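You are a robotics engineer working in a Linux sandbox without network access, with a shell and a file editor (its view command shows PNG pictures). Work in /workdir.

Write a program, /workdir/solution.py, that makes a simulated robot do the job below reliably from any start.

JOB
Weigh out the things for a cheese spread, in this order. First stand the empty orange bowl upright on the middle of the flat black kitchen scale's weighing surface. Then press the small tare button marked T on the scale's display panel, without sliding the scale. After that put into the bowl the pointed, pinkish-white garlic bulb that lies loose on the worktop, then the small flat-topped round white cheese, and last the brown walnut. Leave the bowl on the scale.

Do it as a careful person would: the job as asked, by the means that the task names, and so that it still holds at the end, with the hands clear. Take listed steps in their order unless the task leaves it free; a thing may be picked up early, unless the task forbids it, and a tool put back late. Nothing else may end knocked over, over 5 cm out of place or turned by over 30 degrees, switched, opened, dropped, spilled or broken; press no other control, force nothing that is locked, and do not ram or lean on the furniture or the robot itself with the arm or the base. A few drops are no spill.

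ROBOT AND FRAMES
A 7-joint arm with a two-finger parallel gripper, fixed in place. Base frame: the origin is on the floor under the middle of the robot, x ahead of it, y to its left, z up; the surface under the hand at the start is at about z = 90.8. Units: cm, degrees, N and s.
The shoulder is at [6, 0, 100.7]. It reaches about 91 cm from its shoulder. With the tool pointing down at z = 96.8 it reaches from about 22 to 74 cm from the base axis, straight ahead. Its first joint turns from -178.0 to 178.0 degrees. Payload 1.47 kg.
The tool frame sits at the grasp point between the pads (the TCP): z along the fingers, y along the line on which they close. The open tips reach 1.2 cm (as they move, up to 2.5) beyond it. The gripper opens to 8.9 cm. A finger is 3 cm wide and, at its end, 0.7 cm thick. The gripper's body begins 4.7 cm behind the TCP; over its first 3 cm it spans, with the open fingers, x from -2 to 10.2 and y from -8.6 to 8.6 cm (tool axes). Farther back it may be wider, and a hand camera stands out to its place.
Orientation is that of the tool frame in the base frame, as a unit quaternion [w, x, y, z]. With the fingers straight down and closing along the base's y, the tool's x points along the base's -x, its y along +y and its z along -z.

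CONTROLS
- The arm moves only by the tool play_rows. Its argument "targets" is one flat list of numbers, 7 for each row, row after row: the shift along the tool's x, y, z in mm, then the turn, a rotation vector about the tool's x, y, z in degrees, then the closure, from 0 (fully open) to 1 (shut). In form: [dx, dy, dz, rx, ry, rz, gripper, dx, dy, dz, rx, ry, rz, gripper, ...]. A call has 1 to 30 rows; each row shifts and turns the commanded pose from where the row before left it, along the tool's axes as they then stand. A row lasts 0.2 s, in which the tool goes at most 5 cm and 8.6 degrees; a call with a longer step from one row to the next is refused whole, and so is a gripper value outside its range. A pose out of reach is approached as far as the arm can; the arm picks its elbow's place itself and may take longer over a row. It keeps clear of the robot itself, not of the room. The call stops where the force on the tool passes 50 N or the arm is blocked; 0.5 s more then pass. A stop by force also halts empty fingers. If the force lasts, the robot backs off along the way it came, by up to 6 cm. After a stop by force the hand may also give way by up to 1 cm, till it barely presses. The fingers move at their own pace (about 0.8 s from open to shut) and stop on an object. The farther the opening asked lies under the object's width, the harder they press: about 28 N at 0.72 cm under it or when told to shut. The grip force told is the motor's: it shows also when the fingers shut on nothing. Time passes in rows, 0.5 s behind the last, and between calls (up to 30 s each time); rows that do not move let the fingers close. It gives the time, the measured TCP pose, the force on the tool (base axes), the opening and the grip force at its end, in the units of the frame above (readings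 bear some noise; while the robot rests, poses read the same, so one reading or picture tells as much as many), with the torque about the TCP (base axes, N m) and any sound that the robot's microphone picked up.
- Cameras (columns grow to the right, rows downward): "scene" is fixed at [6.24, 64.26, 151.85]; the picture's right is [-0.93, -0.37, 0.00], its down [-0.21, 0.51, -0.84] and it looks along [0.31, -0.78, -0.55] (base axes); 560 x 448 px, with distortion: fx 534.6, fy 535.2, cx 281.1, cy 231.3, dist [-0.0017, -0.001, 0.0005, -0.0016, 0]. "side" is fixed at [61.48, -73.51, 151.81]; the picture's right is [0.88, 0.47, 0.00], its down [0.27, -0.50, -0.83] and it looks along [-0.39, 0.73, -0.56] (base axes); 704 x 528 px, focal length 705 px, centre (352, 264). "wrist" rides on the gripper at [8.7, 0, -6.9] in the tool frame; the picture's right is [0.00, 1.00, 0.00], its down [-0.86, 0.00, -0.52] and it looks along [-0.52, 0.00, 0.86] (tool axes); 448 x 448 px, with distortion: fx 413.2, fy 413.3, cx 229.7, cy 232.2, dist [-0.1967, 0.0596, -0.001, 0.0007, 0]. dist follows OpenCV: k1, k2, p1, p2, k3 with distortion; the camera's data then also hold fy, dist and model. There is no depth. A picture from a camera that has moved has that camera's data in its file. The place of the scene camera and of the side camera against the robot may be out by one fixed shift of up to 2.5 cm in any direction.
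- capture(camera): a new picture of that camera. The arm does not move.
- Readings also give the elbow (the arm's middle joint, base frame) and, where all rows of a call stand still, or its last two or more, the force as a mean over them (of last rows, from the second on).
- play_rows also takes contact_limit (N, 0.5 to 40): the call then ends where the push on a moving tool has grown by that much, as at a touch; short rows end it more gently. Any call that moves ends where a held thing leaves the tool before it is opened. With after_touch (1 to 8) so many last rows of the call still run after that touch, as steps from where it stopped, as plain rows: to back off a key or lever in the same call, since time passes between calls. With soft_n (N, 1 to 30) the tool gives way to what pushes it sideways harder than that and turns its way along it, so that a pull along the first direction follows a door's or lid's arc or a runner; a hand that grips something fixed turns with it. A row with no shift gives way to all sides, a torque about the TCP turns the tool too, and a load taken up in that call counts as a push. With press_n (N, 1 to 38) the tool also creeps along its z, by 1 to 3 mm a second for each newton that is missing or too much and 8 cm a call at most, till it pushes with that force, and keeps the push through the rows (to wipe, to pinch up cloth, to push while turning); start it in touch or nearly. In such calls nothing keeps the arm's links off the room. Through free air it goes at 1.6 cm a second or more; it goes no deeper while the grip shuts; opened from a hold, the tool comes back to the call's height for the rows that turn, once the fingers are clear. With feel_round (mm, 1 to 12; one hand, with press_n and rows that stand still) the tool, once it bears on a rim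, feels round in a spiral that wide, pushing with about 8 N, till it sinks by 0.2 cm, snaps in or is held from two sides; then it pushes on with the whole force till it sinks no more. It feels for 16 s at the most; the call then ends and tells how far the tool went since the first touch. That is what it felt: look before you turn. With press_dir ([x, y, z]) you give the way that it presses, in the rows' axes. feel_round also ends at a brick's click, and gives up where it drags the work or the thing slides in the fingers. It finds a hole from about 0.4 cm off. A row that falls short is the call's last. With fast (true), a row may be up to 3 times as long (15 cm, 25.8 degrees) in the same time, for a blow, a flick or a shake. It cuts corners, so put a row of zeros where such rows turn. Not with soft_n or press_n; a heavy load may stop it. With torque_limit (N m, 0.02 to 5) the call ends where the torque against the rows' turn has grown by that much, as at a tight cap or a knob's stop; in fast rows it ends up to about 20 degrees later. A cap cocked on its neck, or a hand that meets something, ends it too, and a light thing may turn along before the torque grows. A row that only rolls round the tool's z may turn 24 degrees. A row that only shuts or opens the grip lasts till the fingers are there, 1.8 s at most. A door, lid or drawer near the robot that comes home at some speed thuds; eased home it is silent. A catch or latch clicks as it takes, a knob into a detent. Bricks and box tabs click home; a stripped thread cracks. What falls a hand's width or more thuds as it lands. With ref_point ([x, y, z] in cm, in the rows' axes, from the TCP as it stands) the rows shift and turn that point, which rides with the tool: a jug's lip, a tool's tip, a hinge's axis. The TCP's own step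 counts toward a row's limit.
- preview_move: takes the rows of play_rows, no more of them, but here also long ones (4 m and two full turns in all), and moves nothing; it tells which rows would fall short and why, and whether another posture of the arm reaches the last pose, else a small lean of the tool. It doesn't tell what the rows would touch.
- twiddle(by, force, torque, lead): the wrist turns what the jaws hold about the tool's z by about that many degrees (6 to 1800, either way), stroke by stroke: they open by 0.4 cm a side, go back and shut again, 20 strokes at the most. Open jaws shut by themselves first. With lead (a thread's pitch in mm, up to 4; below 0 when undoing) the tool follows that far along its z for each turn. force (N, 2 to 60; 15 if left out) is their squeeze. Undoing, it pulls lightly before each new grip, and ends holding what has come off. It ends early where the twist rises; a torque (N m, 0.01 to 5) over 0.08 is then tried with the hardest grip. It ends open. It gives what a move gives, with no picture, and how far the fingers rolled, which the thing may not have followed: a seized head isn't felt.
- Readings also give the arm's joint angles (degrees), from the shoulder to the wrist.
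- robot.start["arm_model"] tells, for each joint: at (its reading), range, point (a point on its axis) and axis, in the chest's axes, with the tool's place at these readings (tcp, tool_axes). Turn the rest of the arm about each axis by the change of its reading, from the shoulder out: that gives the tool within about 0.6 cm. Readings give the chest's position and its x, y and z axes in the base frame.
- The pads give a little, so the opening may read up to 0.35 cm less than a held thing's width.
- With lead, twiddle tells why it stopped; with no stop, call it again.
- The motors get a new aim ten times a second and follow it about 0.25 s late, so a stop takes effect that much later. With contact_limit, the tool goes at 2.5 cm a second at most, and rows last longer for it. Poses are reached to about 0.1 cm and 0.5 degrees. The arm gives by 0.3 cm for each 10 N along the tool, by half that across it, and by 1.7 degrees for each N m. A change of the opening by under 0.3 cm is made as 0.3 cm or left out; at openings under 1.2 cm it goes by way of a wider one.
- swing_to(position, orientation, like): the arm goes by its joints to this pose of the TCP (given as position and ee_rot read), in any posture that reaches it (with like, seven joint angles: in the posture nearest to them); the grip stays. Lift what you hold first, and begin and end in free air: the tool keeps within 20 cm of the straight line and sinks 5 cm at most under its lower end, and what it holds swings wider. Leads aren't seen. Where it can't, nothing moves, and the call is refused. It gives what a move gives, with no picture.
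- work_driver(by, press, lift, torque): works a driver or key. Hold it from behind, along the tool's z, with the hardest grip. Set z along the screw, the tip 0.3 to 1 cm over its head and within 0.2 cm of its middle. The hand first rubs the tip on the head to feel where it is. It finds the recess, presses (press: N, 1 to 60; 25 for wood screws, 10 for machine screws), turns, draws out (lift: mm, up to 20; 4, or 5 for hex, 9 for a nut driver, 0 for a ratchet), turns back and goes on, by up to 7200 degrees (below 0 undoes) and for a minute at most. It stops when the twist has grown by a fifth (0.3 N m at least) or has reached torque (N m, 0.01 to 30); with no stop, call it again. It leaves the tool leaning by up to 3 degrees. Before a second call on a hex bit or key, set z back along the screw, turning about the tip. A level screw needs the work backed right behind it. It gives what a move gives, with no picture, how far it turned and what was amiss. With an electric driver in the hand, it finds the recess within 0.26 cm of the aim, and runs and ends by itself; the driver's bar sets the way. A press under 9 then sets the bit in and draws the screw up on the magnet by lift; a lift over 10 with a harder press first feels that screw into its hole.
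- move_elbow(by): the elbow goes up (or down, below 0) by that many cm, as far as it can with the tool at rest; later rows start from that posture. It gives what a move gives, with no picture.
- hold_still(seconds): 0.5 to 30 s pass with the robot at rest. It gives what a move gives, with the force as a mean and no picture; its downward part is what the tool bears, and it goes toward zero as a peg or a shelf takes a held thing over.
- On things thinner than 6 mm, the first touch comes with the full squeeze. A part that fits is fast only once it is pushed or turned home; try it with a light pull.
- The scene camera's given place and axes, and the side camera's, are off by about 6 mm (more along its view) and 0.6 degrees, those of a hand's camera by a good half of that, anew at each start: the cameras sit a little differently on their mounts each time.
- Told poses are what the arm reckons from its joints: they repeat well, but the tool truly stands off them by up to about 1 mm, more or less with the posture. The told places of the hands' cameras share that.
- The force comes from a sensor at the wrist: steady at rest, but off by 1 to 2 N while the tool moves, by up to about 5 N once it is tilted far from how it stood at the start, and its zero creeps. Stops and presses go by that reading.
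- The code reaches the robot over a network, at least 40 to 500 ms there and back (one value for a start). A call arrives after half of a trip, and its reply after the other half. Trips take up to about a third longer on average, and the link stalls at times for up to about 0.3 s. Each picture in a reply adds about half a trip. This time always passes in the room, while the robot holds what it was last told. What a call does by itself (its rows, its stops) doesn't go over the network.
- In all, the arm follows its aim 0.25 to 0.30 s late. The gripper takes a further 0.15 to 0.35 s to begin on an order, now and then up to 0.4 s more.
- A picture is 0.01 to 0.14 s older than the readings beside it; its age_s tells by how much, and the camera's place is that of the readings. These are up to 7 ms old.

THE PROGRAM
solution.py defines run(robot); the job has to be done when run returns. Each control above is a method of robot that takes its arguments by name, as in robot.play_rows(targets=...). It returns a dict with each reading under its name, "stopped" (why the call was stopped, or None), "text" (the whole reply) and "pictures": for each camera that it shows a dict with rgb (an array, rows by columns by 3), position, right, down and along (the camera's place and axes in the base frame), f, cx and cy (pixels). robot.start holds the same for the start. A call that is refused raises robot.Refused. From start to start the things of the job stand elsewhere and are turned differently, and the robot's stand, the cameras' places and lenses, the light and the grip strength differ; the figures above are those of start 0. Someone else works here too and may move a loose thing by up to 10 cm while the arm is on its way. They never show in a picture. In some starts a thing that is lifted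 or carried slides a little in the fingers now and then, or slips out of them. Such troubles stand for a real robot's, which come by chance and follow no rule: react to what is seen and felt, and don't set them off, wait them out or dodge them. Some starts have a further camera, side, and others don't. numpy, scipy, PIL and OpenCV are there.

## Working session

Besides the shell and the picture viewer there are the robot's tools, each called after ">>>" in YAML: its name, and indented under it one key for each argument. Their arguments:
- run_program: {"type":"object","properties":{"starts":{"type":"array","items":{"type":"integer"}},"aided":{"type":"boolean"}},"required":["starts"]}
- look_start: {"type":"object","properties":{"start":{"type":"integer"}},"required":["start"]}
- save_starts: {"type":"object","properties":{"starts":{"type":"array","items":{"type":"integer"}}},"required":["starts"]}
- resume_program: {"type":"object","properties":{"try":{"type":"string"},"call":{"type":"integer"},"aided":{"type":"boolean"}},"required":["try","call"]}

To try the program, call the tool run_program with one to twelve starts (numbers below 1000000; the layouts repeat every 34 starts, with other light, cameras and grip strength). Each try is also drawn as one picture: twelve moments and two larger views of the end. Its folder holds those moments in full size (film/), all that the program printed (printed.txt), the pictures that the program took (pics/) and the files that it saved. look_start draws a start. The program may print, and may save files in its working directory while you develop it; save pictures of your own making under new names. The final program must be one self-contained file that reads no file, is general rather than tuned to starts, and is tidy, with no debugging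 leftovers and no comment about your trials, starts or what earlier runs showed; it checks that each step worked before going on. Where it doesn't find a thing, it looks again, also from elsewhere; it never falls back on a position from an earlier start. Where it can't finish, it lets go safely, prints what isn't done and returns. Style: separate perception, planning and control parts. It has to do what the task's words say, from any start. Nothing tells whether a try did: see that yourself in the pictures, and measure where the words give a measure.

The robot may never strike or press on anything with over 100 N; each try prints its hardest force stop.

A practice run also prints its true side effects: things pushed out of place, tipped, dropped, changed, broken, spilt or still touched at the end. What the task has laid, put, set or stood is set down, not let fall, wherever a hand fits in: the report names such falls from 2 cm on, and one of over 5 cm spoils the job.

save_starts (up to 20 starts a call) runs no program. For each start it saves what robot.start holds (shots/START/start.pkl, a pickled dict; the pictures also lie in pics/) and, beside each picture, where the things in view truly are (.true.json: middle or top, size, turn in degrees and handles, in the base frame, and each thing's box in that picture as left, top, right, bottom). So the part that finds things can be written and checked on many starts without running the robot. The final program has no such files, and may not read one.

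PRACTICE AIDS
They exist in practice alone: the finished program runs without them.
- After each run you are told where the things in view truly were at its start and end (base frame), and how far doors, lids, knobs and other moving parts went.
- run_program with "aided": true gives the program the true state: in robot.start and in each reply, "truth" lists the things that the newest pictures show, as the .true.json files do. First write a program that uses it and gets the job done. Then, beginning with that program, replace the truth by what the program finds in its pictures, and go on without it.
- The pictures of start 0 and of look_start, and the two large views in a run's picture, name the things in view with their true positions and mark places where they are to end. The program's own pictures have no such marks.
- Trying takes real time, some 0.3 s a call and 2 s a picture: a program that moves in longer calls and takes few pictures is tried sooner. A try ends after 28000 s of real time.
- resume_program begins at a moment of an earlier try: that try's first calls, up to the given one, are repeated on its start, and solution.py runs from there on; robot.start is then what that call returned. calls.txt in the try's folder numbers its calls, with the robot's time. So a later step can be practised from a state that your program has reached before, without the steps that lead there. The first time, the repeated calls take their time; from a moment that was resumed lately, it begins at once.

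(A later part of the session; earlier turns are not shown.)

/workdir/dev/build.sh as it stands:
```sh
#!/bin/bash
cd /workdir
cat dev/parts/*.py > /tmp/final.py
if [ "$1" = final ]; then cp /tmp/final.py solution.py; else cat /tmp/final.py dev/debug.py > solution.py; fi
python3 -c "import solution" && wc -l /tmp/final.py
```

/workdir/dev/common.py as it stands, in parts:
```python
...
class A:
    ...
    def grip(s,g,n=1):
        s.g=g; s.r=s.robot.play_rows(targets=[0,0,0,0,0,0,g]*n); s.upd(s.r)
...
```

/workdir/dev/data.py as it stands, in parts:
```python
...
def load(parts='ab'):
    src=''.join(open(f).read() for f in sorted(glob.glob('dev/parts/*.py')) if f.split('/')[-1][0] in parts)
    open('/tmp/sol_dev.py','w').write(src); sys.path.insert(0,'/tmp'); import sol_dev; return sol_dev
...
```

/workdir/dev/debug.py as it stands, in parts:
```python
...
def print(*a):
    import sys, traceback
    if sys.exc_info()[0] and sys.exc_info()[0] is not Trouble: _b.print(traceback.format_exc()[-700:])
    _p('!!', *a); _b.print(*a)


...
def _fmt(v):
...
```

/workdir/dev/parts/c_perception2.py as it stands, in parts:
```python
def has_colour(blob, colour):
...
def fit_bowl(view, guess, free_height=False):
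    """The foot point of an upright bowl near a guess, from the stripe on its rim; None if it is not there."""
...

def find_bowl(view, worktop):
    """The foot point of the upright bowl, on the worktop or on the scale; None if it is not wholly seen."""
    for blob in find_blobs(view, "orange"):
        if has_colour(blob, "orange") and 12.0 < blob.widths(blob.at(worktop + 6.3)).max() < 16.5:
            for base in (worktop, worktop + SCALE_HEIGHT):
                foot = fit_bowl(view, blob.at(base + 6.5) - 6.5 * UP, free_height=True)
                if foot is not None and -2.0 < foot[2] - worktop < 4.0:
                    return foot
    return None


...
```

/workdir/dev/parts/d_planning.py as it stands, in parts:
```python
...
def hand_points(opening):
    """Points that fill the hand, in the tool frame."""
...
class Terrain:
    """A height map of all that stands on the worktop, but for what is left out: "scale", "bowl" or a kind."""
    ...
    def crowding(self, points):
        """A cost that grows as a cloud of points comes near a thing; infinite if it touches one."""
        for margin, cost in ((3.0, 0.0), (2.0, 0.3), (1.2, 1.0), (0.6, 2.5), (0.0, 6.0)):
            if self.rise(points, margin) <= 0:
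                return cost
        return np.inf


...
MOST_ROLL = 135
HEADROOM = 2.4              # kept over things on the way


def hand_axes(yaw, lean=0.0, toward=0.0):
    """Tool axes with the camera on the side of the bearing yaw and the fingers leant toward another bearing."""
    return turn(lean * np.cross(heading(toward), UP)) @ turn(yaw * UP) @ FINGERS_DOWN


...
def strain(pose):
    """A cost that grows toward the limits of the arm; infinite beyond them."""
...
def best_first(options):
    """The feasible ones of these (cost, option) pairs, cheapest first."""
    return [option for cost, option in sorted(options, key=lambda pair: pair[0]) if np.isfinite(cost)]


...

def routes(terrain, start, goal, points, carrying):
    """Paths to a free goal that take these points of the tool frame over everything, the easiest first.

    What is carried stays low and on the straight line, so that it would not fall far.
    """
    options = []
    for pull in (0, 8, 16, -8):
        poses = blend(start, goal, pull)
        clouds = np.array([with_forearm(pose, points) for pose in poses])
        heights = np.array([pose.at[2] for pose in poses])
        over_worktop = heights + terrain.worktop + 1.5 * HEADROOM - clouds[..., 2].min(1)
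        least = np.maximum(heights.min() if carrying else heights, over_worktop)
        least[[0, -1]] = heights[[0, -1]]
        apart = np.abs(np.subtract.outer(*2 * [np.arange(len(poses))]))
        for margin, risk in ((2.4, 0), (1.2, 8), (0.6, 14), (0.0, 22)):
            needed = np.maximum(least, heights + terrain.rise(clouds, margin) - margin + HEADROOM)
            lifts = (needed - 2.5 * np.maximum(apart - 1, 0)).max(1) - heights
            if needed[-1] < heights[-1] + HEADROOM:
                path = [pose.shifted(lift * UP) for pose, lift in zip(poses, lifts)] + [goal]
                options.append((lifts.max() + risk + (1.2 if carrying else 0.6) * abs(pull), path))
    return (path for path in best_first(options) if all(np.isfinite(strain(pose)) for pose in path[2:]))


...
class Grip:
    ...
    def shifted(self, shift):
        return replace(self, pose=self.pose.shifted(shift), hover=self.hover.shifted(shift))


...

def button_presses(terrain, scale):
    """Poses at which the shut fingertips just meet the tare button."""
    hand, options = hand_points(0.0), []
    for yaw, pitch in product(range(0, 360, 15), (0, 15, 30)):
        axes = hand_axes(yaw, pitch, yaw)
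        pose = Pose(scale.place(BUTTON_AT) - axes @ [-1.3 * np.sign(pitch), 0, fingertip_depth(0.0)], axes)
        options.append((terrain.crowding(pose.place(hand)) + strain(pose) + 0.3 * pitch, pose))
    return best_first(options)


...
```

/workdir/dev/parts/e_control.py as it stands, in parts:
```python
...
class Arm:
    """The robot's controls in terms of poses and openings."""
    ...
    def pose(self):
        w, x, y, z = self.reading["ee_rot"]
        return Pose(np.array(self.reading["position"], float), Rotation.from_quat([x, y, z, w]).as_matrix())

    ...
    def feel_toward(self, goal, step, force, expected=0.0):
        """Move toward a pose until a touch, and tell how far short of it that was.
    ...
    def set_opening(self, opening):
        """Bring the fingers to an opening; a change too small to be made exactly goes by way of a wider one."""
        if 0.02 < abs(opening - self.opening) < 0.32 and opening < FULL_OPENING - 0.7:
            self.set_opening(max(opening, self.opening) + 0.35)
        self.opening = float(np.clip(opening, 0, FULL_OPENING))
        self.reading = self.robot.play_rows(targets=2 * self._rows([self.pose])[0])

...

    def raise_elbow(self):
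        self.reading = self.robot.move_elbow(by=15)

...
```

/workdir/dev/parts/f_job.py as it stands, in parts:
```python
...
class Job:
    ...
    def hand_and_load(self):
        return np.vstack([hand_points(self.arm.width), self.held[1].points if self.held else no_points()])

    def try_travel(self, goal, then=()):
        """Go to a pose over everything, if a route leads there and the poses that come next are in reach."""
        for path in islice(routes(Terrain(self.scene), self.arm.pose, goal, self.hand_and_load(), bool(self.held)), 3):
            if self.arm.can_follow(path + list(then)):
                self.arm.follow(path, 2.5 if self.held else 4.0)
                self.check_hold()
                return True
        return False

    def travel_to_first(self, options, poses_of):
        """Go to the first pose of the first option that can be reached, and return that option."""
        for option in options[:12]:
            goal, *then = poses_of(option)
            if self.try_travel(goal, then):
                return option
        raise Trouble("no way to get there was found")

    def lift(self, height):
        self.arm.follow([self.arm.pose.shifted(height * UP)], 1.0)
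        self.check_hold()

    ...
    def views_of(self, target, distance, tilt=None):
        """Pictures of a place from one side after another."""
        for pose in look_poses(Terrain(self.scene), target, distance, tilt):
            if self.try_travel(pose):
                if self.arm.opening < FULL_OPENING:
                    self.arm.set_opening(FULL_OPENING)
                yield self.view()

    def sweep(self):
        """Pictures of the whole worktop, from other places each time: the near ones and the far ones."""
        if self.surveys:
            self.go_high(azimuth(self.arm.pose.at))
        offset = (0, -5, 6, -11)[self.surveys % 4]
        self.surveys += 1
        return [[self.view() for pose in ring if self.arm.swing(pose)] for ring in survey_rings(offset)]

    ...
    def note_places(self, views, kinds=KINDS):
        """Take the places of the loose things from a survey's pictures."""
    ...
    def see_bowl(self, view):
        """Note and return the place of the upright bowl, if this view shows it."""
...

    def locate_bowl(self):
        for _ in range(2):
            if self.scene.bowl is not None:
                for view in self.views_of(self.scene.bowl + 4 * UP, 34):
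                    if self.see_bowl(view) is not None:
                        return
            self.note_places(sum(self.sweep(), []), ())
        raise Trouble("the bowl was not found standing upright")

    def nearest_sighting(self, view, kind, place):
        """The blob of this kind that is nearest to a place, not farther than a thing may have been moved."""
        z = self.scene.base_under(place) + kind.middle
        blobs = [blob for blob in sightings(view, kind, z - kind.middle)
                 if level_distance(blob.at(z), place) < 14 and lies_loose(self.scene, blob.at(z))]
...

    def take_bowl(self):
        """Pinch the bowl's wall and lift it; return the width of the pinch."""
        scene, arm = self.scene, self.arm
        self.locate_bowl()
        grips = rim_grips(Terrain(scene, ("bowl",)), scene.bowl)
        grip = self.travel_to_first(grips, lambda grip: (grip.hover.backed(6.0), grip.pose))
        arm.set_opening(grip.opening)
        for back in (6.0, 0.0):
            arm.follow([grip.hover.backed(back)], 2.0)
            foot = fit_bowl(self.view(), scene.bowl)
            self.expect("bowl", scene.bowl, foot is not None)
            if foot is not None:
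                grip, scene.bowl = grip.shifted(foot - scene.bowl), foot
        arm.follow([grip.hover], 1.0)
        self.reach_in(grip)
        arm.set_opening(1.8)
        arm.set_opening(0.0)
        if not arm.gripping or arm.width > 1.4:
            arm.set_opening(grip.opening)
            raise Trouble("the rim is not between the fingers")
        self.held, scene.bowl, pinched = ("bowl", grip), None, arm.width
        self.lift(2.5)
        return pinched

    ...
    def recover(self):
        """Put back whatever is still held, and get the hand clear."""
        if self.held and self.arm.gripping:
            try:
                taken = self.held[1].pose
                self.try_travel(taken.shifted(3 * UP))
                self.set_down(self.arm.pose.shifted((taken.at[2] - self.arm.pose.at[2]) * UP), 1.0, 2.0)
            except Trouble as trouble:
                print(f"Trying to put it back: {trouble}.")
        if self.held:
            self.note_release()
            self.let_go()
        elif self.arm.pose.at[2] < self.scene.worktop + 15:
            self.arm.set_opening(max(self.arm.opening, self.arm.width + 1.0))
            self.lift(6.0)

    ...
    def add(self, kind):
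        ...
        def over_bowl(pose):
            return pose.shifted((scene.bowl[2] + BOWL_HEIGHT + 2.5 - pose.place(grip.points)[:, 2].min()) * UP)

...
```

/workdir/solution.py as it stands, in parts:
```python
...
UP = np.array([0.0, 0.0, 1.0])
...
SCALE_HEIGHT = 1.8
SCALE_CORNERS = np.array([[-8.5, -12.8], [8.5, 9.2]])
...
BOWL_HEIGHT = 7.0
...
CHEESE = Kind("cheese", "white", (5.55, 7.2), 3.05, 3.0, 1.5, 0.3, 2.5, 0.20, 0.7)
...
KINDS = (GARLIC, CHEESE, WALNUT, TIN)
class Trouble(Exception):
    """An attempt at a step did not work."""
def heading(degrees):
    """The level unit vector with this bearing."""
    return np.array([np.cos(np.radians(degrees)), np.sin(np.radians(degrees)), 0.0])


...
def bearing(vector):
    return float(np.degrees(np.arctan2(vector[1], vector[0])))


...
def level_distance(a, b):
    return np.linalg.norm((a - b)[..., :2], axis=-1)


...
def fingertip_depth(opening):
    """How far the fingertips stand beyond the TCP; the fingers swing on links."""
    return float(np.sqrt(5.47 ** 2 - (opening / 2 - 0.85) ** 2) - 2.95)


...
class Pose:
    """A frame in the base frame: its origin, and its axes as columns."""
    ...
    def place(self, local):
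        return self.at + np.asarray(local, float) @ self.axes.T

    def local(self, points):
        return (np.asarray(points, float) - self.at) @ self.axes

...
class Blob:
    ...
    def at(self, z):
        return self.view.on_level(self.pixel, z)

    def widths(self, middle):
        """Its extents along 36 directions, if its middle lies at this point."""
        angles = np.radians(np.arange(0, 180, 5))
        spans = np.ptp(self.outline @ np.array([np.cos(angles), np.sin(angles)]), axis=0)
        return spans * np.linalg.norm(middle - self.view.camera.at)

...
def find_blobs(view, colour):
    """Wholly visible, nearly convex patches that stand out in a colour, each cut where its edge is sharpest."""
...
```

```bash
cd /workdir && dev/build.sh final; for d in runs/025_*; do echo $d; cat $d/exp.txt | tr '\n' '|'; echo; done
```

```text
1482 /tmp/final.py
runs/025_start102
sq0.20 5.87/5 5.87/4 5.83/3|sq0.55 5.81/14 5.81/14 5.81/13|sq0.20 5.83/4 5.83/4 5.83/4|sq0.55 5.28/0 LOST|sq0.20 5.83/4 5.83/4 5.83/3|sq0.55 5.81/16 5.81/16 5.81/16|sq0.20 5.83/4 5.83/5 5.81/4|sq0.55 5.83/13 5.83/14 5.83/13|
runs/025_start104
sq0.55 5.84/15 5.84/16 5.84/16|sq0.20 5.88/4 5.72/0 LOST|sq0.55 5.88/14 5.84/14 5.84/14|sq0.20 5.88/4 5.88/4 5.84/3|sq0.55 5.80/15 5.80/15 5.80/15|sq0.20 5.84/4 5.84/3 5.84/3|sq0.55 5.80/15 5.80/15 5.80/16|sq0.20 5.84/5 5.84/5 5.84/4|
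runs/025_start107
sq0.55 5.84/15 5.84/14 5.84/15|sq0.20 8.55/0 other:the cheese does not seem to be|sq0.55 5.88/15 5.84/14 5.75/14|sq0.20 5.92/4 5.84/4 LOST|sq0.55 5.80/15 5.80/15 5.80/15|sq0.20 5.84/5 5.84/5 5.84/5|sq0.55 5.84/15 5.80/14 5.80/14|sq0.20 5.84/5 5.84/6 5.84/5|
runs/025_start111
sq0.55 5.85/15 5.80/14 5.80/14|sq0.20 8.48/0 other:the cheese does not seem to be|sq0.55 5.88/14 5.88/14 5.88/14|sq0.20 5.88/4 5.88/4 5.85/4|sq0.55 5.85/15 5.80/14 5.77/14 5.20/0 LOST|sq0.20 5.93/5 5.93/4 5.88/5|sq0.55 5.88/14 5.88/14 5.25/0 LOST|sq0.20 5.93/5 5.85/3 5.80/3|
runs/025_start20
sq0.20 5.92/7 5.92/6 5.88/4|sq0.55 5.83/17 5.83/17 5.80/16|sq0.20 5.83/9 5.83/9 5.83/9|sq0.55 5.80/25 5.80/25 5.80/26|sq0.20 5.83/7 5.80/6 5.80/6|sq0.55 5.80/17 5.80/18 5.76/17|sq0.20 5.83/7 5.83/8 5.80/6|sq0.55 5.76/25 5.76/17 5.71/16|
runs/025_start21
sq0.20 5.84/6 5.84/6 5.84/5|sq0.55 5.79/16 5.15/0 LOST|sq0.20 8.83/0 other:the cheese does not seem to be|sq0.55 5.89/18 5.84/16 5.84/16|sq0.20 5.68/0 LOST|sq0.55 5.84/16 5.79/15 5.79/14|sq0.20 5.57/0 LOST|sq0.55 5.84/16 5.84/16 5.84/16|
runs/025_start24
sq0.55 8.47/0 other:the cheese does not seem to be|sq0.20 5.92/4 5.87/4 5.87/4|sq0.55 5.87/16 5.83/15 5.83/16|sq0.20 5.87/7 5.87/7 5.81/7|sq0.55 5.81/15 5.76/15 5.72/14|sq0.20 5.83/4 5.83/4 5.81/3|sq0.55 5.81/16 5.81/16 5.76/16|sq0.20 5.83/5 5.81/3 5.81/3|
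runs/025_start3
sq0.55 5.89/15 5.25/0 LOST|sq0.20 8.61/0 other:the cheese does not seem to be|sq0.55 5.89/15 5.89/15 5.89/15|sq0.20 5.92/4 5.92/4 5.89/4|sq0.55 5.89/15 5.25/0 LOST|sq0.20 5.92/4 5.89/4 5.89/4|sq0.55 5.82/17 5.82/17 5.76/15|sq0.20 5.82/8 5.82/8 5.82/7|
runs/025_start32
sq0.20 5.92/4 5.88/4 5.88/4|sq0.55 5.85/14 5.80/13 5.80/14|sq0.20 5.85/4 5.85/4 5.85/4|sq0.55 5.80/14 5.20/0 LOST|sq0.20 5.88/6 5.88/6 5.88/6|sq0.55 5.85/13 5.80/12 5.80/12|sq0.20 5.85/6 5.85/6 5.85/6|sq0.55 5.80/14 5.80/14 5.80/14|
runs/025_start4
sq0.55 5.85/14 5.85/14 5.85/14|sq0.20 8.43/0 other:the cheese does not seem to be|sq0.55 5.81/12 5.30/0 LOST|sq0.20 5.85/4 5.81/4 5.81/3|sq0.55 5.81/14 5.75/13 5.75/13|sq0.20 5.85/4 5.85/4 5.85/4|sq0.55 5.81/12 5.81/12 5.81/12|sq0.20 5.85/6 5.85/5 5.85/5|
```

```bash
cd /workdir && cat > dev/t_slide.py <<'EOF'
import sys; sys.path.insert(0,'dev')
from data import *
res={}
for f in sorted(sum((glob.glob(f'runs/{p}_*/log.pkl') for p in sys.argv[1:]),[])):
    for e in pickle.load(open(f,'rb'))['log']:
        if e['held'] is None or len(e['held'])<200: continue
        r=e['reading']; w,x,y,z=r['ee_rot']; R=Rot.from_quat([x,y,z,w]).as_matrix()
        pts=np.array(r['position'])+e['held']@R.T; m=pts.mean(0)
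        n=min(('garlic','goat cheese','walnut'),key=lambda n:np.linalg.norm(np.array(e['truth'][n]['centre'])-m))
        res.setdefault(n,[]).append(round(float(e['truth'][n]['centre'][2]-m[2]),1))
        res.setdefault('rim err',[]).append(round(float(e['truth']['cereal bowl']['foot_top_z'][1]-(e['worktop']+8.8)),1))
for k,v in res.items(): print(k,sorted(v) if k!='rim err' else (min(v),np.mean(v),max(v)))
EOF
python3 dev/t_slide.py 013 014 016 019 021
```

```text
garlic [-0.4, -0.2, 0.0, -0.0, 0.0, 0.1, 0.1, 0.1, 0.1, 0.1, 0.2, 0.2, 0.2, 0.2, 0.2, 0.2, 0.2, 0.3, 0.3, 0.3, 0.3, 0.3, 0.3, 0.3, 0.3, 0.3, 0.4, 0.4, 0.4, 0.4, 0.4, 0.4, 0.5]
rim err (-0.3, np.float64(0.003030303030303032), 0.1)
goat cheese [-0.9, -0.6, -0.6, -0.4, -0.4, -0.2, -0.2, -0.1, -0.1, -0.1, -0.1, 0.0, 0.0, -0.0, -0.0, -0.0, -0.0, 0.0, 0.0, 0.0, 0.0, 0.0, 0.0, -0.0, 0.0, 0.1, 0.1, 0.1, 0.1, 0.1, 0.1, 0.1, 0.1]
walnut [-0.8, -0.5, -0.5, -0.4, -0.4, -0.4, -0.3, -0.3, -0.3, -0.3, -0.3, -0.3, -0.3, -0.3, -0.3, -0.3, -0.2, -0.2, -0.2, -0.2, -0.2, -0.2, -0.2, -0.2, -0.2, -0.2, -0.2, -0.2, -0.2, -0.2, -0.1, -0.1, -0.1]
```

```bash
cd /workdir && cp -r dev/parts dev/parts_v1 && cat dev/ed.py && python3 - <<'EOF'
import sys; sys.path.insert(0,'dev')
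def sub(f,old,new):
    p='dev/parts/'+f; s=open(p).read(); assert s.count(old)==1,(f,old,s.count(old)); open(p,'w').write(s.replace(old,new))

sub('c_perception2.py','''def find_bowl(view, worktop):
    """The foot point of the upright bowl, on the worktop or on the scale; None if it is not wholly seen."""
    for blob in find_blobs(view, "orange"):
        if has_colour(blob, "orange") and 12.0 < blob.widths(blob.at(worktop + 6.3)).max() < 16.5:
            for base in (worktop, worktop + SCALE_HEIGHT):
                foot = fit_bowl(view, blob.at(base + 6.5) - 6.5 * UP, free_height=True)
                if foot is not None and -2.0 < foot[2] - worktop < 4.0:
                    return foot
    return None
''','''def bowl_blobs(view, worktop):
    """The blobs of a view that have the bowl's colour and size."""
    return [blob for blob in find_blobs(view, "orange")
            if has_colour(blob, "orange") and 12.0 < blob.widths(blob.at(worktop + 6.3)).max() < 16.5]


def find_bowl(view, worktop):
    """The foot point of the upright bowl, on the worktop or on the scale; None if it is not wholly seen."""
    for blob, base in product(bowl_blobs(view, worktop), (worktop, worktop + SCALE_HEIGHT)):
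        foot = fit_bowl(view, blob.at(base + 6.5) - 6.5 * UP, free_height=True)
        if foot is not None and -2.0 < foot[2] - worktop < 4.0:
            return foot
    return None
''')

sub('d_planning.py','''HEADROOM = 2.4              # kept over things on the way
''','''HEADROOM = 2.4              # kept over things on the way
LOW_HEADROOM = 1.3          # the same for a small thing in the hand
''')
sub('d_planning.py','''def routes(terrain, start, goal, points, carrying):''','''def routes(terrain, start, goal, points, carried):''')
sub('d_planning.py','''    options = []
    for pull in (0, 8, 16, -8):''','''    headroom, options = LOW_HEADROOM if carried in KINDS else HEADROOM, []
    for pull in (0, 8, 16, -8):''')
sub('d_planning.py','heights.min() if carrying else heights','heights.min() if carried else heights')
sub('d_planning.py','''- margin + HEADROOM)
            lifts = (needed - 2.5 * np.maximum(apart - 1, 0)).max(1) - heights
            if needed[-1] < heights[-1] + HEADROOM:''','''- margin + headroom)
            lifts = (needed - headroom * np.maximum(apart - 1, 0)).max(1) - heights
            if needed[-1] < heights[-1] + headroom:''')
sub('d_planning.py','(1.2 if carrying else 0.6)','(1.2 if carried else 0.6)')
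sub('d_planning.py','''def button_presses(''','''def bowl_draws(terrain, scale, middle):
    """Strokes of the shut fingers inside a bowl that leans on the scale's edge, to draw it off onto its foot."""
    edge = scale.place([*np.clip(scale.local(middle)[:2], *SCALE_CORNERS), 2.2 + fingertip_depth(0.0)])
    hand, options = hand_points(0.0), []
    for yaw in range(0, 360, 30):
        stroke = [Pose(edge + distance * heading(bearing(middle - edge)), hand_axes(yaw)) for distance in (4.5, 9.5)]
        options.append((sum(terrain.crowding(pose.place(hand)) + strain(pose) for pose in stroke), stroke))
    return best_first(options) if 1.0 < level_distance(middle, edge) < 7.0 else []


def button_presses(''')

sub('e_control.py','''    def raise_elbow(self):''','''    def settle(self):
        self.reading = self.robot.hold_still(seconds=0.5)

    def raise_elbow(self):''')

sub('f_job.py','''        for path in islice(routes(Terrain(self.scene), self.arm.pose, goal, self.hand_and_load(), bool(self.held)), 3):
''','''        paths = routes(Terrain(self.scene), self.arm.pose, goal, self.hand_and_load(), self.held and self.held[0])
        for path in islice(paths, 3):
''')
sub('f_job.py','''    def locate_bowl(self):
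        for _ in range(2):
            if self.scene.bowl is not None:
                for view in self.views_of(self.scene.bowl + 4 * UP, 34):
                    if self.see_bowl(view) is not None:
                        return
            self.note_places(sum(self.sweep(), []), ())
        raise Trouble("the bowl was not found standing upright")
''','''    def locate_bowl(self):
        """Find the bowl, and draw it off the scale's edge if it leans there."""
        scene = self.scene
        for _ in range(2):
            blobs = []
            for view in () if scene.bowl is None else self.views_of(scene.bowl + 4 * UP, 34):
                if self.see_bowl(view) is not None:
                    return
                blobs += bowl_blobs(view, scene.worktop)
            if not blobs or not self.right_bowl(np.median([blob.at(scene.worktop + 6.5) for blob in blobs], axis=0)):
                self.note_places(sum(self.sweep(), []), ())
        raise Trouble("the bowl was not found standing upright")
''')
sub('f_job.py','''    def take_bowl(self):''','''    def right_bowl(self, middle):
        """Draw a tilted bowl off the scale's edge; tell if it lay there."""
        strokes = bowl_draws(Terrain(self.scene, ("bowl", "scale")), self.scene.scale, middle)
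        if strokes:
            self.scene.bowl = np.r_[middle[:2], self.scene.scale.at[2] + 1.0]      # as high as its raised side
            self.arm.set_opening(0.0)
            first, last = self.travel_to_first(strokes, lambda stroke: (stroke[0].shifted(8 * UP), *stroke))
            self.arm.feel_toward(first, 0.3, 3.0)
            self.arm.feel_toward(last, 0.3, 5.0)
            self.lift(8.0)
        return bool(strokes)

    def take_bowl(self):''')
sub('f_job.py','''get the hand clear."""
''','''get the hand clear."""
        self.arm.settle()
''')
sub('f_job.py','''            return pose.shifted((scene.bowl[2] + BOWL_HEIGHT + 2.5 - pose.place(grip.points)[:, 2].min()) * UP)''',
'''            lowest = pose.place(grip.points)[:, 2].min()
            return pose.shifted((scene.bowl[2] + BOWL_HEIGHT + LOW_HEADROOM - lowest) * UP)''')
EOF
cat > dev/inject2.py <<'EOF'


# ---------------- development only: drop the bowl on the scale's edge and the cheese near the rim
import random as _random
_dropped = set()
_play = Arm.play
_JOB = []
_init = Job.__init__


def _init2(self, robot):
    _init(self, robot); _JOB.append(self)


def _play2(self, path, step, **guard):
    job = _JOB[0]; held = job.held
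    if held and len(path) > 5 and held[0] not in _dropped and held[0] in _WHICH:
        _dropped.add(held[0])
        mids = [p.place(held[1].middle) for p in path]
        if held[0] == 'bowl':
            loc = job.scene.scale.local(mids)[:, :2]
            d = np.linalg.norm(loc - np.clip(loc, *SCALE_CORNERS), axis=1); want = _random.uniform(1.0, 2.5)
        else:
            d = level_distance(np.array(mids), job.scene.bowl); want = _random.uniform(6.0, 12.0)
        k = max(1, int(np.argmin(np.abs(d - want))))
        _play(self, path[:k + 1], step)
        self.opening = min(self.opening + 2.5, 8.9)
        _play(self, path[k:k + 1], 0.4)
        print('INJECTED drop of', _fmt(held[0]), 'at %.1f' % d[k])
        return 'injected drop'
    return _play(self, path, step, **guard)


Job.__init__, Arm.play = _init2, _play2
_WHICH = ('bowl', CHEESE)
EOF
dev/build.sh && cat dev/inject2.py >> solution.py
```

```text
def sub(f,a,b,n=1):
    p='/workdir/dev/'+(f if f=='debug.py' else 'parts/'+f); s=open(p).read(); assert s.count(a)==n,(f,a,s.count(a)); open(p,'w').write(s.replace(a,b))
1519 /tmp/final.py
```

>>> run_program:
  starts: [34,67,1,2,5,6,9,12]
  aided: true

```text
start 34: the program ran to its end; ended at 495 s after 332 calls; force stops 0; side effects: none; picture: runs/026_start34/film.png
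truly, at the start (base frame, cm): cereal bowl middle [52.2, -6.1, 94.3], turned -92.0 degrees; kitchen scale pan top [40.1, 23.9, 92.6], turned -90.0 degrees; kitchen scale tare button middle [29.7, 18.3, 92.7], slid to -0.0 (shut 0.0, open 0.2); garlic middle [34.2, -36.4, 93.1], turned -135.0 degrees; goat cheese middle [38.9, -27.1, 92.3], turned 127.0 degrees; walnut middle [40.6, -15.7, 92.0], turned -99.0 degrees; kitchen scale middle [38.3, 23.9, 91.7], turned -90.0 degrees; garlic jar lid middle [73.7, 2.2, 106.4], turned -180.0 degrees; wooden spoon middle [74.7, 29.2, 107.3], turned -180.0 degrees; garlic jar middle [73.7, 2.2, 97.8], turned -180.0 degrees; garlic middle [73.4, 5.7, 93.4], turned 27.0 degrees
truly, at the end (base frame, cm): cereal bowl middle [43.0, 12.8, 95.2], turned -73.0 degrees; kitchen scale pan top [40.1, 23.9, 92.6], turned -89.0 degrees; kitchen scale tare button middle [29.7, 18.3, 92.7], slid to -0.0 (shut 0.0, open 0.2); garlic middle [34.2, -36.4, 93.1], turned -135.0 degrees; goat cheese middle [38.9, -27.1, 92.3], turned 127.0 degrees; walnut middle [40.6, -15.7, 92.0], turned -99.0 degrees; kitchen scale middle [38.3, 23.9, 91.7], turned -89.0 degrees
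truly, parts that move: kitchen scale tare button slides from 0 (shut) to 2 (open) mm: -0 at the start, -0 to -0 on the way, -0 at the end; cooker timer knob turns from 0 (shut) to 300 (open) degrees: 0 at the start, 0 to 0 on the way, 0 at the end
INJECTED drop of bowl at 2.6
Trying to stand the bowl on the middle of the scale: a move did not reach its end (injected drop).
Trying to stand the bowl on the middle of the scale: the bowl was not found standing upright.
Trying to stand the bowl on the middle of the scale: the bowl was not found standing upright.
Trying to stand the bowl on the middle of the scale: the bowl was not found standing upright.
Trying to stand the bowl on the middle of the scale: the bowl was not found standing upright.
Trying to stand the bowl on the middle of the scale: the bowl was not found standing upright.
Not done: stand the bowl on the middle of the scale; press the tare button; put the garlic into the bowl; put the cheese into the bowl; put the walnut into the bowl; leave the bowl on the scale.
END t 495.2 worktop 90.92 scale [40.01 23.95 92.72] bowl [43.09 11.75 93.72] cpu 36

start 67: the program ran to its end; ended at 524 s after 332 calls; force stops 0; side effects: none; picture: runs/026_start67/film.png
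truly, at the start (base frame, cm): cereal bowl middle [41.9, 51.7, 93.9], turned -67.0 degrees; kitchen scale pan top [18.1, 63.3, 92.2], turned -43.0 degrees; kitchen scale tare button middle [15.0, 52.0, 92.4], slid to -0.0 (shut 0.0, open 0.2); garlic middle [54.9, 15.4, 92.8], turned -142.0 degrees; goat cheese middle [56.4, 28.2, 91.9], turned -75.0 degrees; walnut middle [52.4, 35.3, 91.6], turned -125.0 degrees; herb tin middle [60.5, 38.3, 92.7], turned 47.0 degrees; kitchen scale middle [16.9, 62.0, 91.3], turned -43.0 degrees
truly, at the end (base frame, cm): cereal bowl middle [26.9, 56.7, 94.9], turned -60.0 degrees; kitchen scale pan top [18.1, 63.3, 92.2], turned -43.0 degrees; kitchen scale tare button middle [15.0, 52.0, 92.4], slid to -0.0 (shut 0.0, open 0.2); garlic middle [54.9, 15.4, 92.8], turned -142.0 degrees; goat cheese middle [56.4, 28.2, 91.9], turned -75.0 degrees; walnut middle [52.4, 35.3, 91.6], turned -125.0 degrees; kitchen scale middle [16.9, 62.0, 91.3], turned -43.0 degrees; garlic jar lid middle [46.3, 74.2, 106.0], turned -133.0 degrees; garlic jar middle [46.3, 74.2, 97.4], turned -133.0 degrees; garlic middle [43.6, 76.4, 93.0], turned 74.0 degrees
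truly, parts that move: kitchen scale tare button slides from 0 (shut) to 2 (open) mm: -0 at the start, -0 to -0 on the way, -0 at the end
INJECTED drop of bowl at 0.6
Trying to stand the bowl on the middle of the scale: a move did not reach its end (injected drop).
Trying to stand the bowl on the middle of the scale: the bowl was not found standing upright.
Trying to stand the bowl on the middle of the scale: the bowl was not found standing upright.
Trying to stand the bowl on the middle of the scale: the bowl was not found standing upright.
Trying to stand the bowl on the middle of the scale: the bowl was not found standing upright.
Trying to stand the bowl on the middle of the scale: the bowl was not found standing upright.
Not done: stand the bowl on the middle of the scale; press the tare button; put the garlic into the bowl; put the cheese into the bowl; put the walnut into the bowl; leave the bowl on the scale.
END t 523.8 worktop 90.35 scale [18.19 63.37 92.15] bowl [27.96 56.   93.15] cpu 36

start 1: the program ran to its end; ended at 535 s after 331 calls; force stops 0; side effects: none; picture: runs/026_start1/film.png
truly, at the start (base frame, cm): cereal bowl middle [45.1, 16.6, 94.5], turned -171.0 degrees; kitchen scale pan top [28.5, 42.5, 92.8], turned -50.0 degrees; kitchen scale tare button middle [24.1, 31.6, 92.9], slid to -0.0 (shut 0.0, open 0.2); garlic middle [69.9, 3.0, 93.3], turned -128.0 degrees; goat cheese middle [53.8, -8.0, 92.5], turned 7.0 degrees; walnut middle [53.0, 6.4, 92.2], turned 21.0 degrees; kitchen scale middle [27.2, 41.3, 91.9], turned -50.0 degrees
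truly, at the end (base frame, cm): cereal bowl middle [28.6, 42.5, 96.3], turned -143.0 degrees; kitchen scale pan top [28.5, 42.5, 92.8], turned -50.0 degrees; kitchen scale tare button middle [24.1, 31.6, 92.9], slid to -0.0 (shut 0.0, open 0.2); garlic middle [29.5, 44.1, 96.7], turned 0.0 degrees; goat cheese middle [27.9, 41.0, 97.3], turned -22.0 degrees; walnut middle [32.3, 44.4, 98.1], turned 54.0 degrees; kitchen scale middle [27.2, 41.3, 91.9], turned -50.0 degrees; garlic jar lid middle [58.2, 49.4, 106.6], turned -140.0 degrees; wooden spoon middle [41.9, 70.9, 107.4], turned -141.0 degrees; garlic jar middle [58.2, 49.4, 98.0], turned -140.0 degrees; garlic middle [55.8, 51.9, 93.6], turned 66.0 degrees
truly, parts that move: kitchen scale tare button slides from 0 (shut) to 2 (open) mm: -0 at the start, -0 to 1.4 on the way, -0 at the end; cooker timer knob turns from 0 (shut) to 300 (open) degrees: 0 at the start, 0 to 0 on the way, 0 at the end
INJECTED drop of bowl at 1.9
Trying to stand the bowl on the middle of the scale: a move did not reach its end (injected drop).
Trying to put it back: it slipped from the fingers.
INJECTED drop of cheese at 8.4
Trying to put the cheese into the bowl: a move did not reach its end (injected drop).
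Done: the bowl stands on the tared scale with the garlic, the cheese and the walnut in it.
END t 534.1 worktop 91.01 scale [28.41 42.41 92.81] bowl [28.49 42.42 92.82] cpu 39

start 2: the program ran to its end; ended at 540 s after 347 calls; force stops 0; side effects: none; picture: runs/026_start2/film.png
truly, at the start (base frame, cm): cereal bowl middle [30.5, 26.6, 94.3], turned 148.0 degrees; kitchen scale pan top [23.3, 61.4, 92.6], turned -42.0 degrees; kitchen scale tare button middle [20.4, 50.0, 92.7], slid to -0.0 (shut 0.0, open 0.2); garlic middle [23.2, 38.2, 93.1], turned -40.0 degrees; goat cheese middle [52.2, 11.4, 92.3], turned -98.0 degrees; walnut middle [50.9, 25.4, 91.9], turned -37.0 degrees
truly, at the end (base frame, cm): cereal bowl middle [23.6, 61.2, 96.1], turned 154.0 degrees; kitchen scale pan top [23.3, 61.4, 92.6], turned -42.0 degrees; kitchen scale tare button middle [20.4, 50.0, 92.7], slid to -0.0 (shut 0.0, open 0.2); garlic middle [24.4, 62.8, 96.5], turned -59.0 degrees; goat cheese middle [22.8, 58.3, 97.6], turned 160.0 degrees; walnut middle [24.5, 65.3, 98.7], turned 83.0 degrees; kitchen scale middle [22.1, 60.1, 91.7], turned -42.0 degrees; wooden spoon middle [32.9, 79.4, 107.2], turned -132.0 degrees; garlic jar lid middle [52.1, 60.5, 106.4], turned -132.0 degrees; utensil pot middle [36.5, 80.5, 98.8], turned -132.0 degrees; garlic jar middle [52.1, 60.5, 97.8], turned -132.0 degrees; garlic middle [49.4, 62.6, 93.4], turned 75.0 degrees; garlic middle [56.4, 58.1, 93.1], turned -55.0 degrees; garlic middle [55.7, 62.4, 93.2], turned 8.0 degrees
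truly, parts that move: kitchen scale tare button slides from 0 (shut) to 2 (open) mm: -0 at the start, -0 to 1.4 on the way, -0 at the end
Trying to stand the bowl on the middle of the scale: the bowl does not seem to be where it was.
INJECTED drop of bowl at 1.7
Trying to stand the bowl on the middle of the scale: a move did not reach its end (injected drop).
Trying to put it back: it slipped from the fingers.
INJECTED drop of cheese at 11.8
Trying to put the cheese into the bowl: a move did not reach its end (injected drop).
Done: the bowl stands on the tared scale with the garlic, the cheese and the walnut in it.
END t 539.0 worktop 90.67 scale [23.31 61.39 92.47] bowl [23.58 61.3  92.48] cpu 40

start 5: the program ran to its end; ended at 481 s after 357 calls; force stops 0; side effects: none; picture: runs/026_start5/film.png
truly, at the start (base frame, cm): cereal bowl middle [49.6, 37.3, 93.7], turned -154.0 degrees; kitchen scale pan top [31.5, 45.6, 92.0], turned -48.0 degrees; kitchen scale tare button middle [27.5, 34.5, 92.1], slid to -0.0 (shut 0.0, open 0.2); garlic middle [55.0, 9.4, 92.5], turned 57.0 degrees; goat cheese middle [64.0, -4.5, 91.7], turned 66.0 degrees; walnut middle [65.5, 21.9, 91.4], turned -98.0 degrees
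truly, at the end (base frame, cm): cereal bowl middle [31.7, 45.4, 95.5], turned -143.0 degrees; kitchen scale pan top [31.5, 45.6, 92.0], turned -48.0 degrees; kitchen scale tare button middle [27.4, 34.6, 92.1], slid to -0.0 (shut 0.0, open 0.2); garlic middle [31.9, 46.8, 95.8], turned 96.0 degrees; goat cheese middle [31.0, 43.6, 96.7], turned -42.0 degrees; walnut middle [34.8, 48.1, 97.1], turned -44.0 degrees; kitchen scale middle [30.2, 44.4, 91.1], turned -48.0 degrees; garlic jar lid middle [60.1, 54.5, 105.8], turned -138.0 degrees; wooden spoon middle [43.0, 75.4, 106.6], turned -139.0 degrees; garlic jar middle [60.1, 54.5, 97.2], turned -138.0 degrees; garlic middle [57.6, 56.9, 92.8], turned 69.0 degrees
truly, parts that move: kitchen scale tare button slides from 0 (shut) to 2 (open) mm: -0 at the start, -0 to 0.8 on the way, -0 at the end
INJECTED drop of bowl at 1.3
Trying to stand the bowl on the middle of the scale: a move did not reach its end (injected drop).
INJECTED drop of cheese at 10.0
Trying to put the cheese into the bowl: a move did not reach its end (injected drop).
Done: the bowl stands on the tared scale with the garlic, the cheese and the walnut in it.
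END t 481.2 worktop 90.15 scale [31.49 45.63 91.95] bowl [31.65 45.47 91.95] cpu 41

start 6: the program ran to its end; ended at 342 s after 227 calls; force stops 0; side effects: goat cheese was let fall 4 cm into its place; picture: runs/026_start6/film.png
truly, at the start (base frame, cm): cereal bowl middle [37.3, 31.5, 94.5], turned -55.0 degrees; kitchen scale pan top [27.7, 49.5, 92.8], turned -50.0 degrees; kitchen scale tare button middle [23.3, 38.6, 92.9], slid to -0.0 (shut 0.0, open 0.2); garlic middle [48.5, 36.0, 93.3], turned 128.0 degrees; goat cheese middle [64.6, 7.0, 92.5], turned 130.0 degrees; walnut middle [43.3, 11.0, 92.1], turned -115.0 degrees; kitchen scale middle [26.4, 48.4, 91.9], turned -50.0 degrees; garlic jar lid middle [60.2, 53.2, 106.6], turned -140.0 degrees
truly, at the end (base frame, cm): cereal bowl middle [28.0, 49.3, 96.3], turned -13.0 degrees; kitchen scale pan top [27.7, 49.5, 92.8], turned -50.0 degrees; kitchen scale tare button middle [23.3, 38.6, 92.9], slid to -0.0 (shut 0.0, open 0.2); garlic middle [27.7, 51.1, 96.7], turned 84.0 degrees; goat cheese middle [28.0, 47.8, 97.3], turned -168.0 degrees; walnut middle [24.3, 49.9, 97.0], turned 102.0 degrees; kitchen scale middle [26.4, 48.4, 91.9], turned -50.0 degrees; wooden spoon middle [43.8, 74.6, 107.4], turned -140.0 degrees; garlic jar lid middle [60.2, 53.2, 106.6], turned -140.0 degrees; garlic jar middle [60.2, 53.2, 98.0], turned -140.0 degrees
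truly, parts that move: kitchen scale tare button slides from 0 (shut) to 2 (open) mm: -0 at the start, -0 to 1.3 on the way, -0 at the end
INJECTED drop of bowl at 2.0
Trying to stand the bowl on the middle of the scale: a move did not reach its end (injected drop).
INJECTED drop of cheese at 5.7
Trying to put the cheese into the bowl: a move did not reach its end (injected drop).
Done: the bowl stands on the tared scale with the garlic, the cheese and the walnut in it.
END t 341.5 worktop 90.97 scale [27.74 49.52 92.77] bowl [27.97 49.31 92.77] cpu 32

start 9: the program ran to its end; ended at 502 s after 330 calls; force stops 0; side effects: none; picture: runs/026_start9/film.png
truly, at the start (base frame, cm): cereal bowl middle [32.6, 20.2, 93.5], turned 171.0 degrees; kitchen scale pan top [39.6, 40.8, 91.8], turned -84.0 degrees; kitchen scale tare button middle [29.9, 34.1, 91.9], slid to -0.0 (shut 0.0, open 0.2); garlic middle [50.1, 12.5, 92.3], turned -94.0 degrees; goat cheese middle [56.4, -25.3, 91.5], turned 177.0 degrees; walnut middle [41.4, 3.3, 91.2], turned 177.0 degrees
truly, at the end (base frame, cm): cereal bowl middle [39.5, 40.9, 95.3], turned -148.0 degrees; kitchen scale pan top [39.7, 40.8, 91.8], turned -84.0 degrees; kitchen scale tare button middle [29.9, 34.1, 91.9], slid to -0.0 (shut 0.0, open 0.2); garlic middle [40.8, 42.1, 95.7], turned -91.0 degrees; goat cheese middle [38.0, 40.1, 96.4], turned 159.0 degrees; walnut middle [42.4, 38.4, 97.0], turned -19.0 degrees; kitchen scale middle [37.9, 40.6, 90.9], turned -84.0 degrees; wooden spoon middle [68.7, 36.5, 106.4], turned -174.0 degrees; cooker timer knob middle [19.3, 59.8, 83.6], turned to 0.0 degrees (shut 0.0, open 300.0); short spatula middle [74.9, 33.0, 103.6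], turned -174.0 degrees
truly, parts that move: kitchen scale tare button slides from 0 (shut) to 2 (open) mm: -0 at the start, -0 to 1.4 on the way, -0 at the end; cooker timer knob turns from 0 (shut) to 300 (open) degrees: 0 at the start, 0 to 0 on the way, 0 at the end
INJECTED drop of bowl at 1.2
Trying to stand the bowl on the middle of the scale: a move did not reach its end (injected drop).
INJECTED drop of cheese at 8.3
Trying to put the cheese into the bowl: a move did not reach its end (injected drop).
Done: the bowl stands on the tared scale with the garlic, the cheese and the walnut in it.
END t 501.6 worktop 90.02 scale [39.56 40.72 91.82] bowl [39.4  40.93 91.82] cpu 40

start 12: the program ran to its end; ended at 505 s after 359 calls; force stops 0; side effects: none; picture: runs/026_start12/film.png
truly, at the start (base frame, cm): cereal bowl middle [54.9, 5.5, 94.9], turned -175.0 degrees; kitchen scale pan top [55.3, 22.2, 93.2], turned -90.0 degrees; kitchen scale tare button middle [44.9, 16.7, 93.3], slid to -0.0 (shut 0.0, open 0.2); garlic middle [40.1, -0.9, 93.7], turned 108.0 degrees; goat cheese middle [45.7, -35.1, 92.9], turned 101.0 degrees; walnut middle [53.2, -16.4, 92.5], turned 20.0 degrees
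truly, at the end (base frame, cm): cereal bowl middle [55.2, 22.2, 96.7], turned -164.0 degrees; kitchen scale pan top [55.3, 22.2, 93.2], turned -90.0 degrees; kitchen scale tare button middle [44.9, 16.7, 93.3], slid to -0.0 (shut 0.0, open 0.2); garlic middle [56.5, 22.8, 97.0], turned 137.0 degrees; goat cheese middle [53.2, 21.7, 98.0], turned 13.0 degrees; walnut middle [59.0, 23.5, 99.0], turned 5.0 degrees; kitchen scale middle [53.5, 22.2, 92.3], turned -90.0 degrees; garlic jar lid middle [82.5, 8.6, 107.0], turned -180.0 degrees; wooden spoon middle [83.7, 35.5, 107.8], turned 180.0 degrees; garlic jar middle [82.5, 8.6, 98.4], turned -180.0 degrees; garlic middle [82.2, 12.0, 94.0], turned 27.0 degrees
truly, parts that move: kitchen scale tare button slides from 0 (shut) to 2 (open) mm: -0 at the start, -0 to 1 on the way, -0 at the end; cooker timer knob turns from 0 (shut) to 300 (open) degrees: 0 at the start, 0 to 0 on the way, 0 at the end
INJECTED drop of bowl at 2.6
Trying to stand the bowl on the middle of the scale: a move did not reach its end (injected drop).
Trying to put it back: it slipped from the fingers.
INJECTED drop of cheese at 10.1
Trying to put the cheese into the bowl: a move did not reach its end (injected drop).
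Done: the bowl stands on the tared scale with the garlic, the cheese and the walnut in it.
END t 504.9 worktop 91.28 scale [55.21 22.24 93.08] bowl [55.17 22.32 93.08] cpu 41
```

```bash
cd /workdir && grep -n "INJECTED drop of bowl" -A52 runs/026_start34/trace.txt | sed 's/garlic.*//' | cut -c1-190 | tail -36; echo; grep -n "INJECTED drop of bowl" -A52 runs/026_start67/trace.txt | sed 's/garlic.*//' | cut -c1-190 | grep -A8 travel_to_first | head -12; grep -c " 5.0 t=" runs/026*/trace.txt;  grep -n "INJECTED drop of bowl" -A12 runs/026_start1/trace.txt | cut -c1-190
```

```text
49-      pic 29 cereal [43.4, 12.9, 95.3]/28 
50-   = see_bowl None
51-      [87] play n=11  t=109.0 p=[44.99, 7.41, 118.89] F=[0.1, 0.2, 0.2] w=8.87(8.90) gf=0.0 J3=4 
52-      pic 30 cereal [43.4, 12.9, 95.3]/28 
53-   = see_bowl None
54-      [90] play n=21  t=114.5 p=[41.47, 17.67, 118.77] F=[-0.2, 0.0, 0.6] w=8.84(8.90) gf=0.1 J3=2 
55-      pic 31 cereal [43.4, 12.9, 95.3]/28 
56-   = see_bowl None
57-      [93] play n=11  t=118.0 p=[35.23, 9.82, 117.43] F=[0.3, 0.2, 0.7] w=8.84(8.90) gf=0.0 J3=16 
58-      pic 32 cereal [43.4, 12.9, 95.3]/28 
59-   = see_bowl None
60-      [96] play n=5  t=120.3 p=[48.02, 14.14, 119.23] F=[0.3, 0.2, 0.2] w=8.84(8.90) gf=0.1 J3=4 
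61-      pic 33 cereal [43.4, 12.9, 95.3]/28 
62-   = see_bowl None
63-      [98] play n=2  t=123.2 p=[48.0, 14.15, 119.23] F=[0.2, 0.2, 0.2] w=0.00(0.00) gf=19.8 J3=4 
64-      [100] play n=4  t=124.9 p=[43.5, 10.96, 105.39] F=[-0.1, 0.1, 0.1] w=0.00(0.00) gf=20.4 J3=7 
65-   = travel_to_first (Pose([43.52 10.96 97.37] roll 16 lean [0. 0. 0.]), Pose([43.55  5.96 97.37] roll 9 lean [0. 0. 0.]))
66-      [101] play n=27 3.0 t=130.9 p=[43.54, 10.93, 97.31] F=[0.2, 0.1, 0.2] w=0.00(0.00) gf=20.3 J3=6 
67-      [102] play n=17 5.0 t=135.0 p=[43.49, 5.98, 97.31] F=[0.0, 0.3, 0.5] w=0.00(0.00) gf=19.7 J3=5 
68-      [103] play n=8  t=137.2 p=[43.49, 5.99, 105.35] F=[0.0, 0.1, -0.1] w=0.00(0.00) gf=20.2 J3=6 
69-      [105] play n=5  t=139.2 p=[40.84, 11.19, 122.08] F=[0.0, 0.4, 0.6] w=0.00(0.00) gf=20.0 J3=11 
70-      [106] play n=2  t=141.2 p=[40.86, 11.16, 122.11] F=[-0.2, 0.2, 0.7] w=8.87(8.90) gf=0.1 J3=11 
71-      pic 34 cereal [43.3, 12.9, 95.3]/27 
72-   = see_bowl None
73-      [109] play n=11  t=144.6 p=[44.46, 6.51, 121.71] F=[0.0, 0.3, 0.4] w=8.87(8.90) gf=0.1 J3=10 
74-      pic 35 cereal [43.3, 12.9, 95.3]/27 
75-   = see_bowl None
76-      [112] play n=21  t=150.1 p=[41.07, 16.82, 121.65] F=[0.0, 0.1, 0.5] w=8.87(8.90) gf=0.1 J3=8 
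77-      pic 36 cereal [43.3, 12.9, 95.3]/27 
78-   = see_bowl None
79-      [115] play n=11  t=153.5 p=[34.69, 9.09, 120.38] F=[0.3, 0.4, 1.0] w=8.87(8.90) gf=0.0 J3=29 
80-      pic 37 cereal [43.3, 12.9, 95.3]/27 
81-   = see_bowl None
82-      [118] play n=5  t=155.9 p=[47.49, 13.13, 121.95] F=[0.1, -0.2, 0.2] w=8.87(8.90) gf=0.0 J3=5 
83-      pic 38 cereal [43.3, 12.9, 95.3]/27 
84-   = see_bowl None

65-   = travel_to_first (Pose([28.67 55.59 96.8 ] roll 8 lean [0. 0. 0.]), Pose([32.32 52.17 96.8 ] roll 3 lean [0. 0. 0.]))
66-      [101] play n=27 3.0 t=138.8 p=[28.66, 55.57, 96.74] F=[0.6, -0.1, 0.2] w=0.00(0.00) gf=17.5 J3=-4 
67-      [102] play n=17 5.0 t=143.0 p=[32.3, 52.08, 96.74] F=[0.1, 0.3, -0.2] w=0.00(0.00) gf=17.0 J3=-3 
68-      [103] play n=8  t=145.3 p=[32.26, 52.08, 104.69] F=[0.0, 0.3, -0.3] w=0.00(0.00) gf=17.3 J3=-3 
69-      [105] play n=5  t=147.5 p=[25.65, 50.3, 120.95] F=[0.2, 0.5, -0.3] w=0.00(0.00) gf=17.5 J3=2 
70-      [106] play n=2  t=149.6 p=[25.63, 50.33, 120.92] F=[0.4, 0.7, 0.0] w=8.88(8.90) gf=0.1 J3=2 
71-      pic 34 cereal [27.0, 56.8, 94.9]/30 
72-   = see_bowl None
73-      [109] play n=11  t=153.2 p=[29.11, 44.11, 118.43] F=[-0.3, 1.1, -0.2] w=8.88(8.90) gf=0.0 J3=3 
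runs/026_start1/trace.txt:0
runs/026_start12/trace.txt:0
runs/026_start2/trace.txt:0
runs/026_start34/trace.txt:10
runs/026_start5/trace.txt:1
runs/026_start6/trace.txt:0
runs/026_start67/trace.txt:10
runs/026_start9/trace.txt:0
32:!! INJECTED drop of bowl at 1.9
33-!! Trying to stand the bowl on the middle of the scale: a move did not reach its end (injected drop).
34->> recover
35-      [76] hold n=0  t=117.5 p=[29.48, 37.54, 100.23] F=[-0.4, 0.1, -2.4] w=2.55(0.00) gf=2.8 J3=-1 
36-      [78] play n=9  t=120.7 p=[42.06, 21.83, 99.08] F=[0.0, 0.0, -2.5] w=2.55(2.50) gf=3.0 J3=3 
37-      [79] play n=7 3.0 t=123.0 p=[41.99, 21.89, 97.31] F=[-0.4, 0.8, -0.2] w=2.48(2.50) gf=0.5 J3=2 
38-      [80] play n=29 2.0 t=129.6 p=[42.0, 21.79, 95.12] F=[-0.1, -0.4, 0.4] w=2.45(2.50) gf=0.0 J3=1 
39-!! Trying to put it back: it slipped from the fingers.
40->> let_go
41-      [81] play n=2  t=131.5 p=[42.0, 21.79, 95.14] F=[-0.1, -0.2, 0.1] w=4.17(4.20) gf=0.0 J3=1 
42-      [82] play n=7  t=133.8 p=[40.45, 24.47, 100.84] F=[0.1, 0.4, 0.1] w=4.17(4.20) gf=0.1 J3=3 
43->> is_centred 0.70
44->> look_at_scale
```

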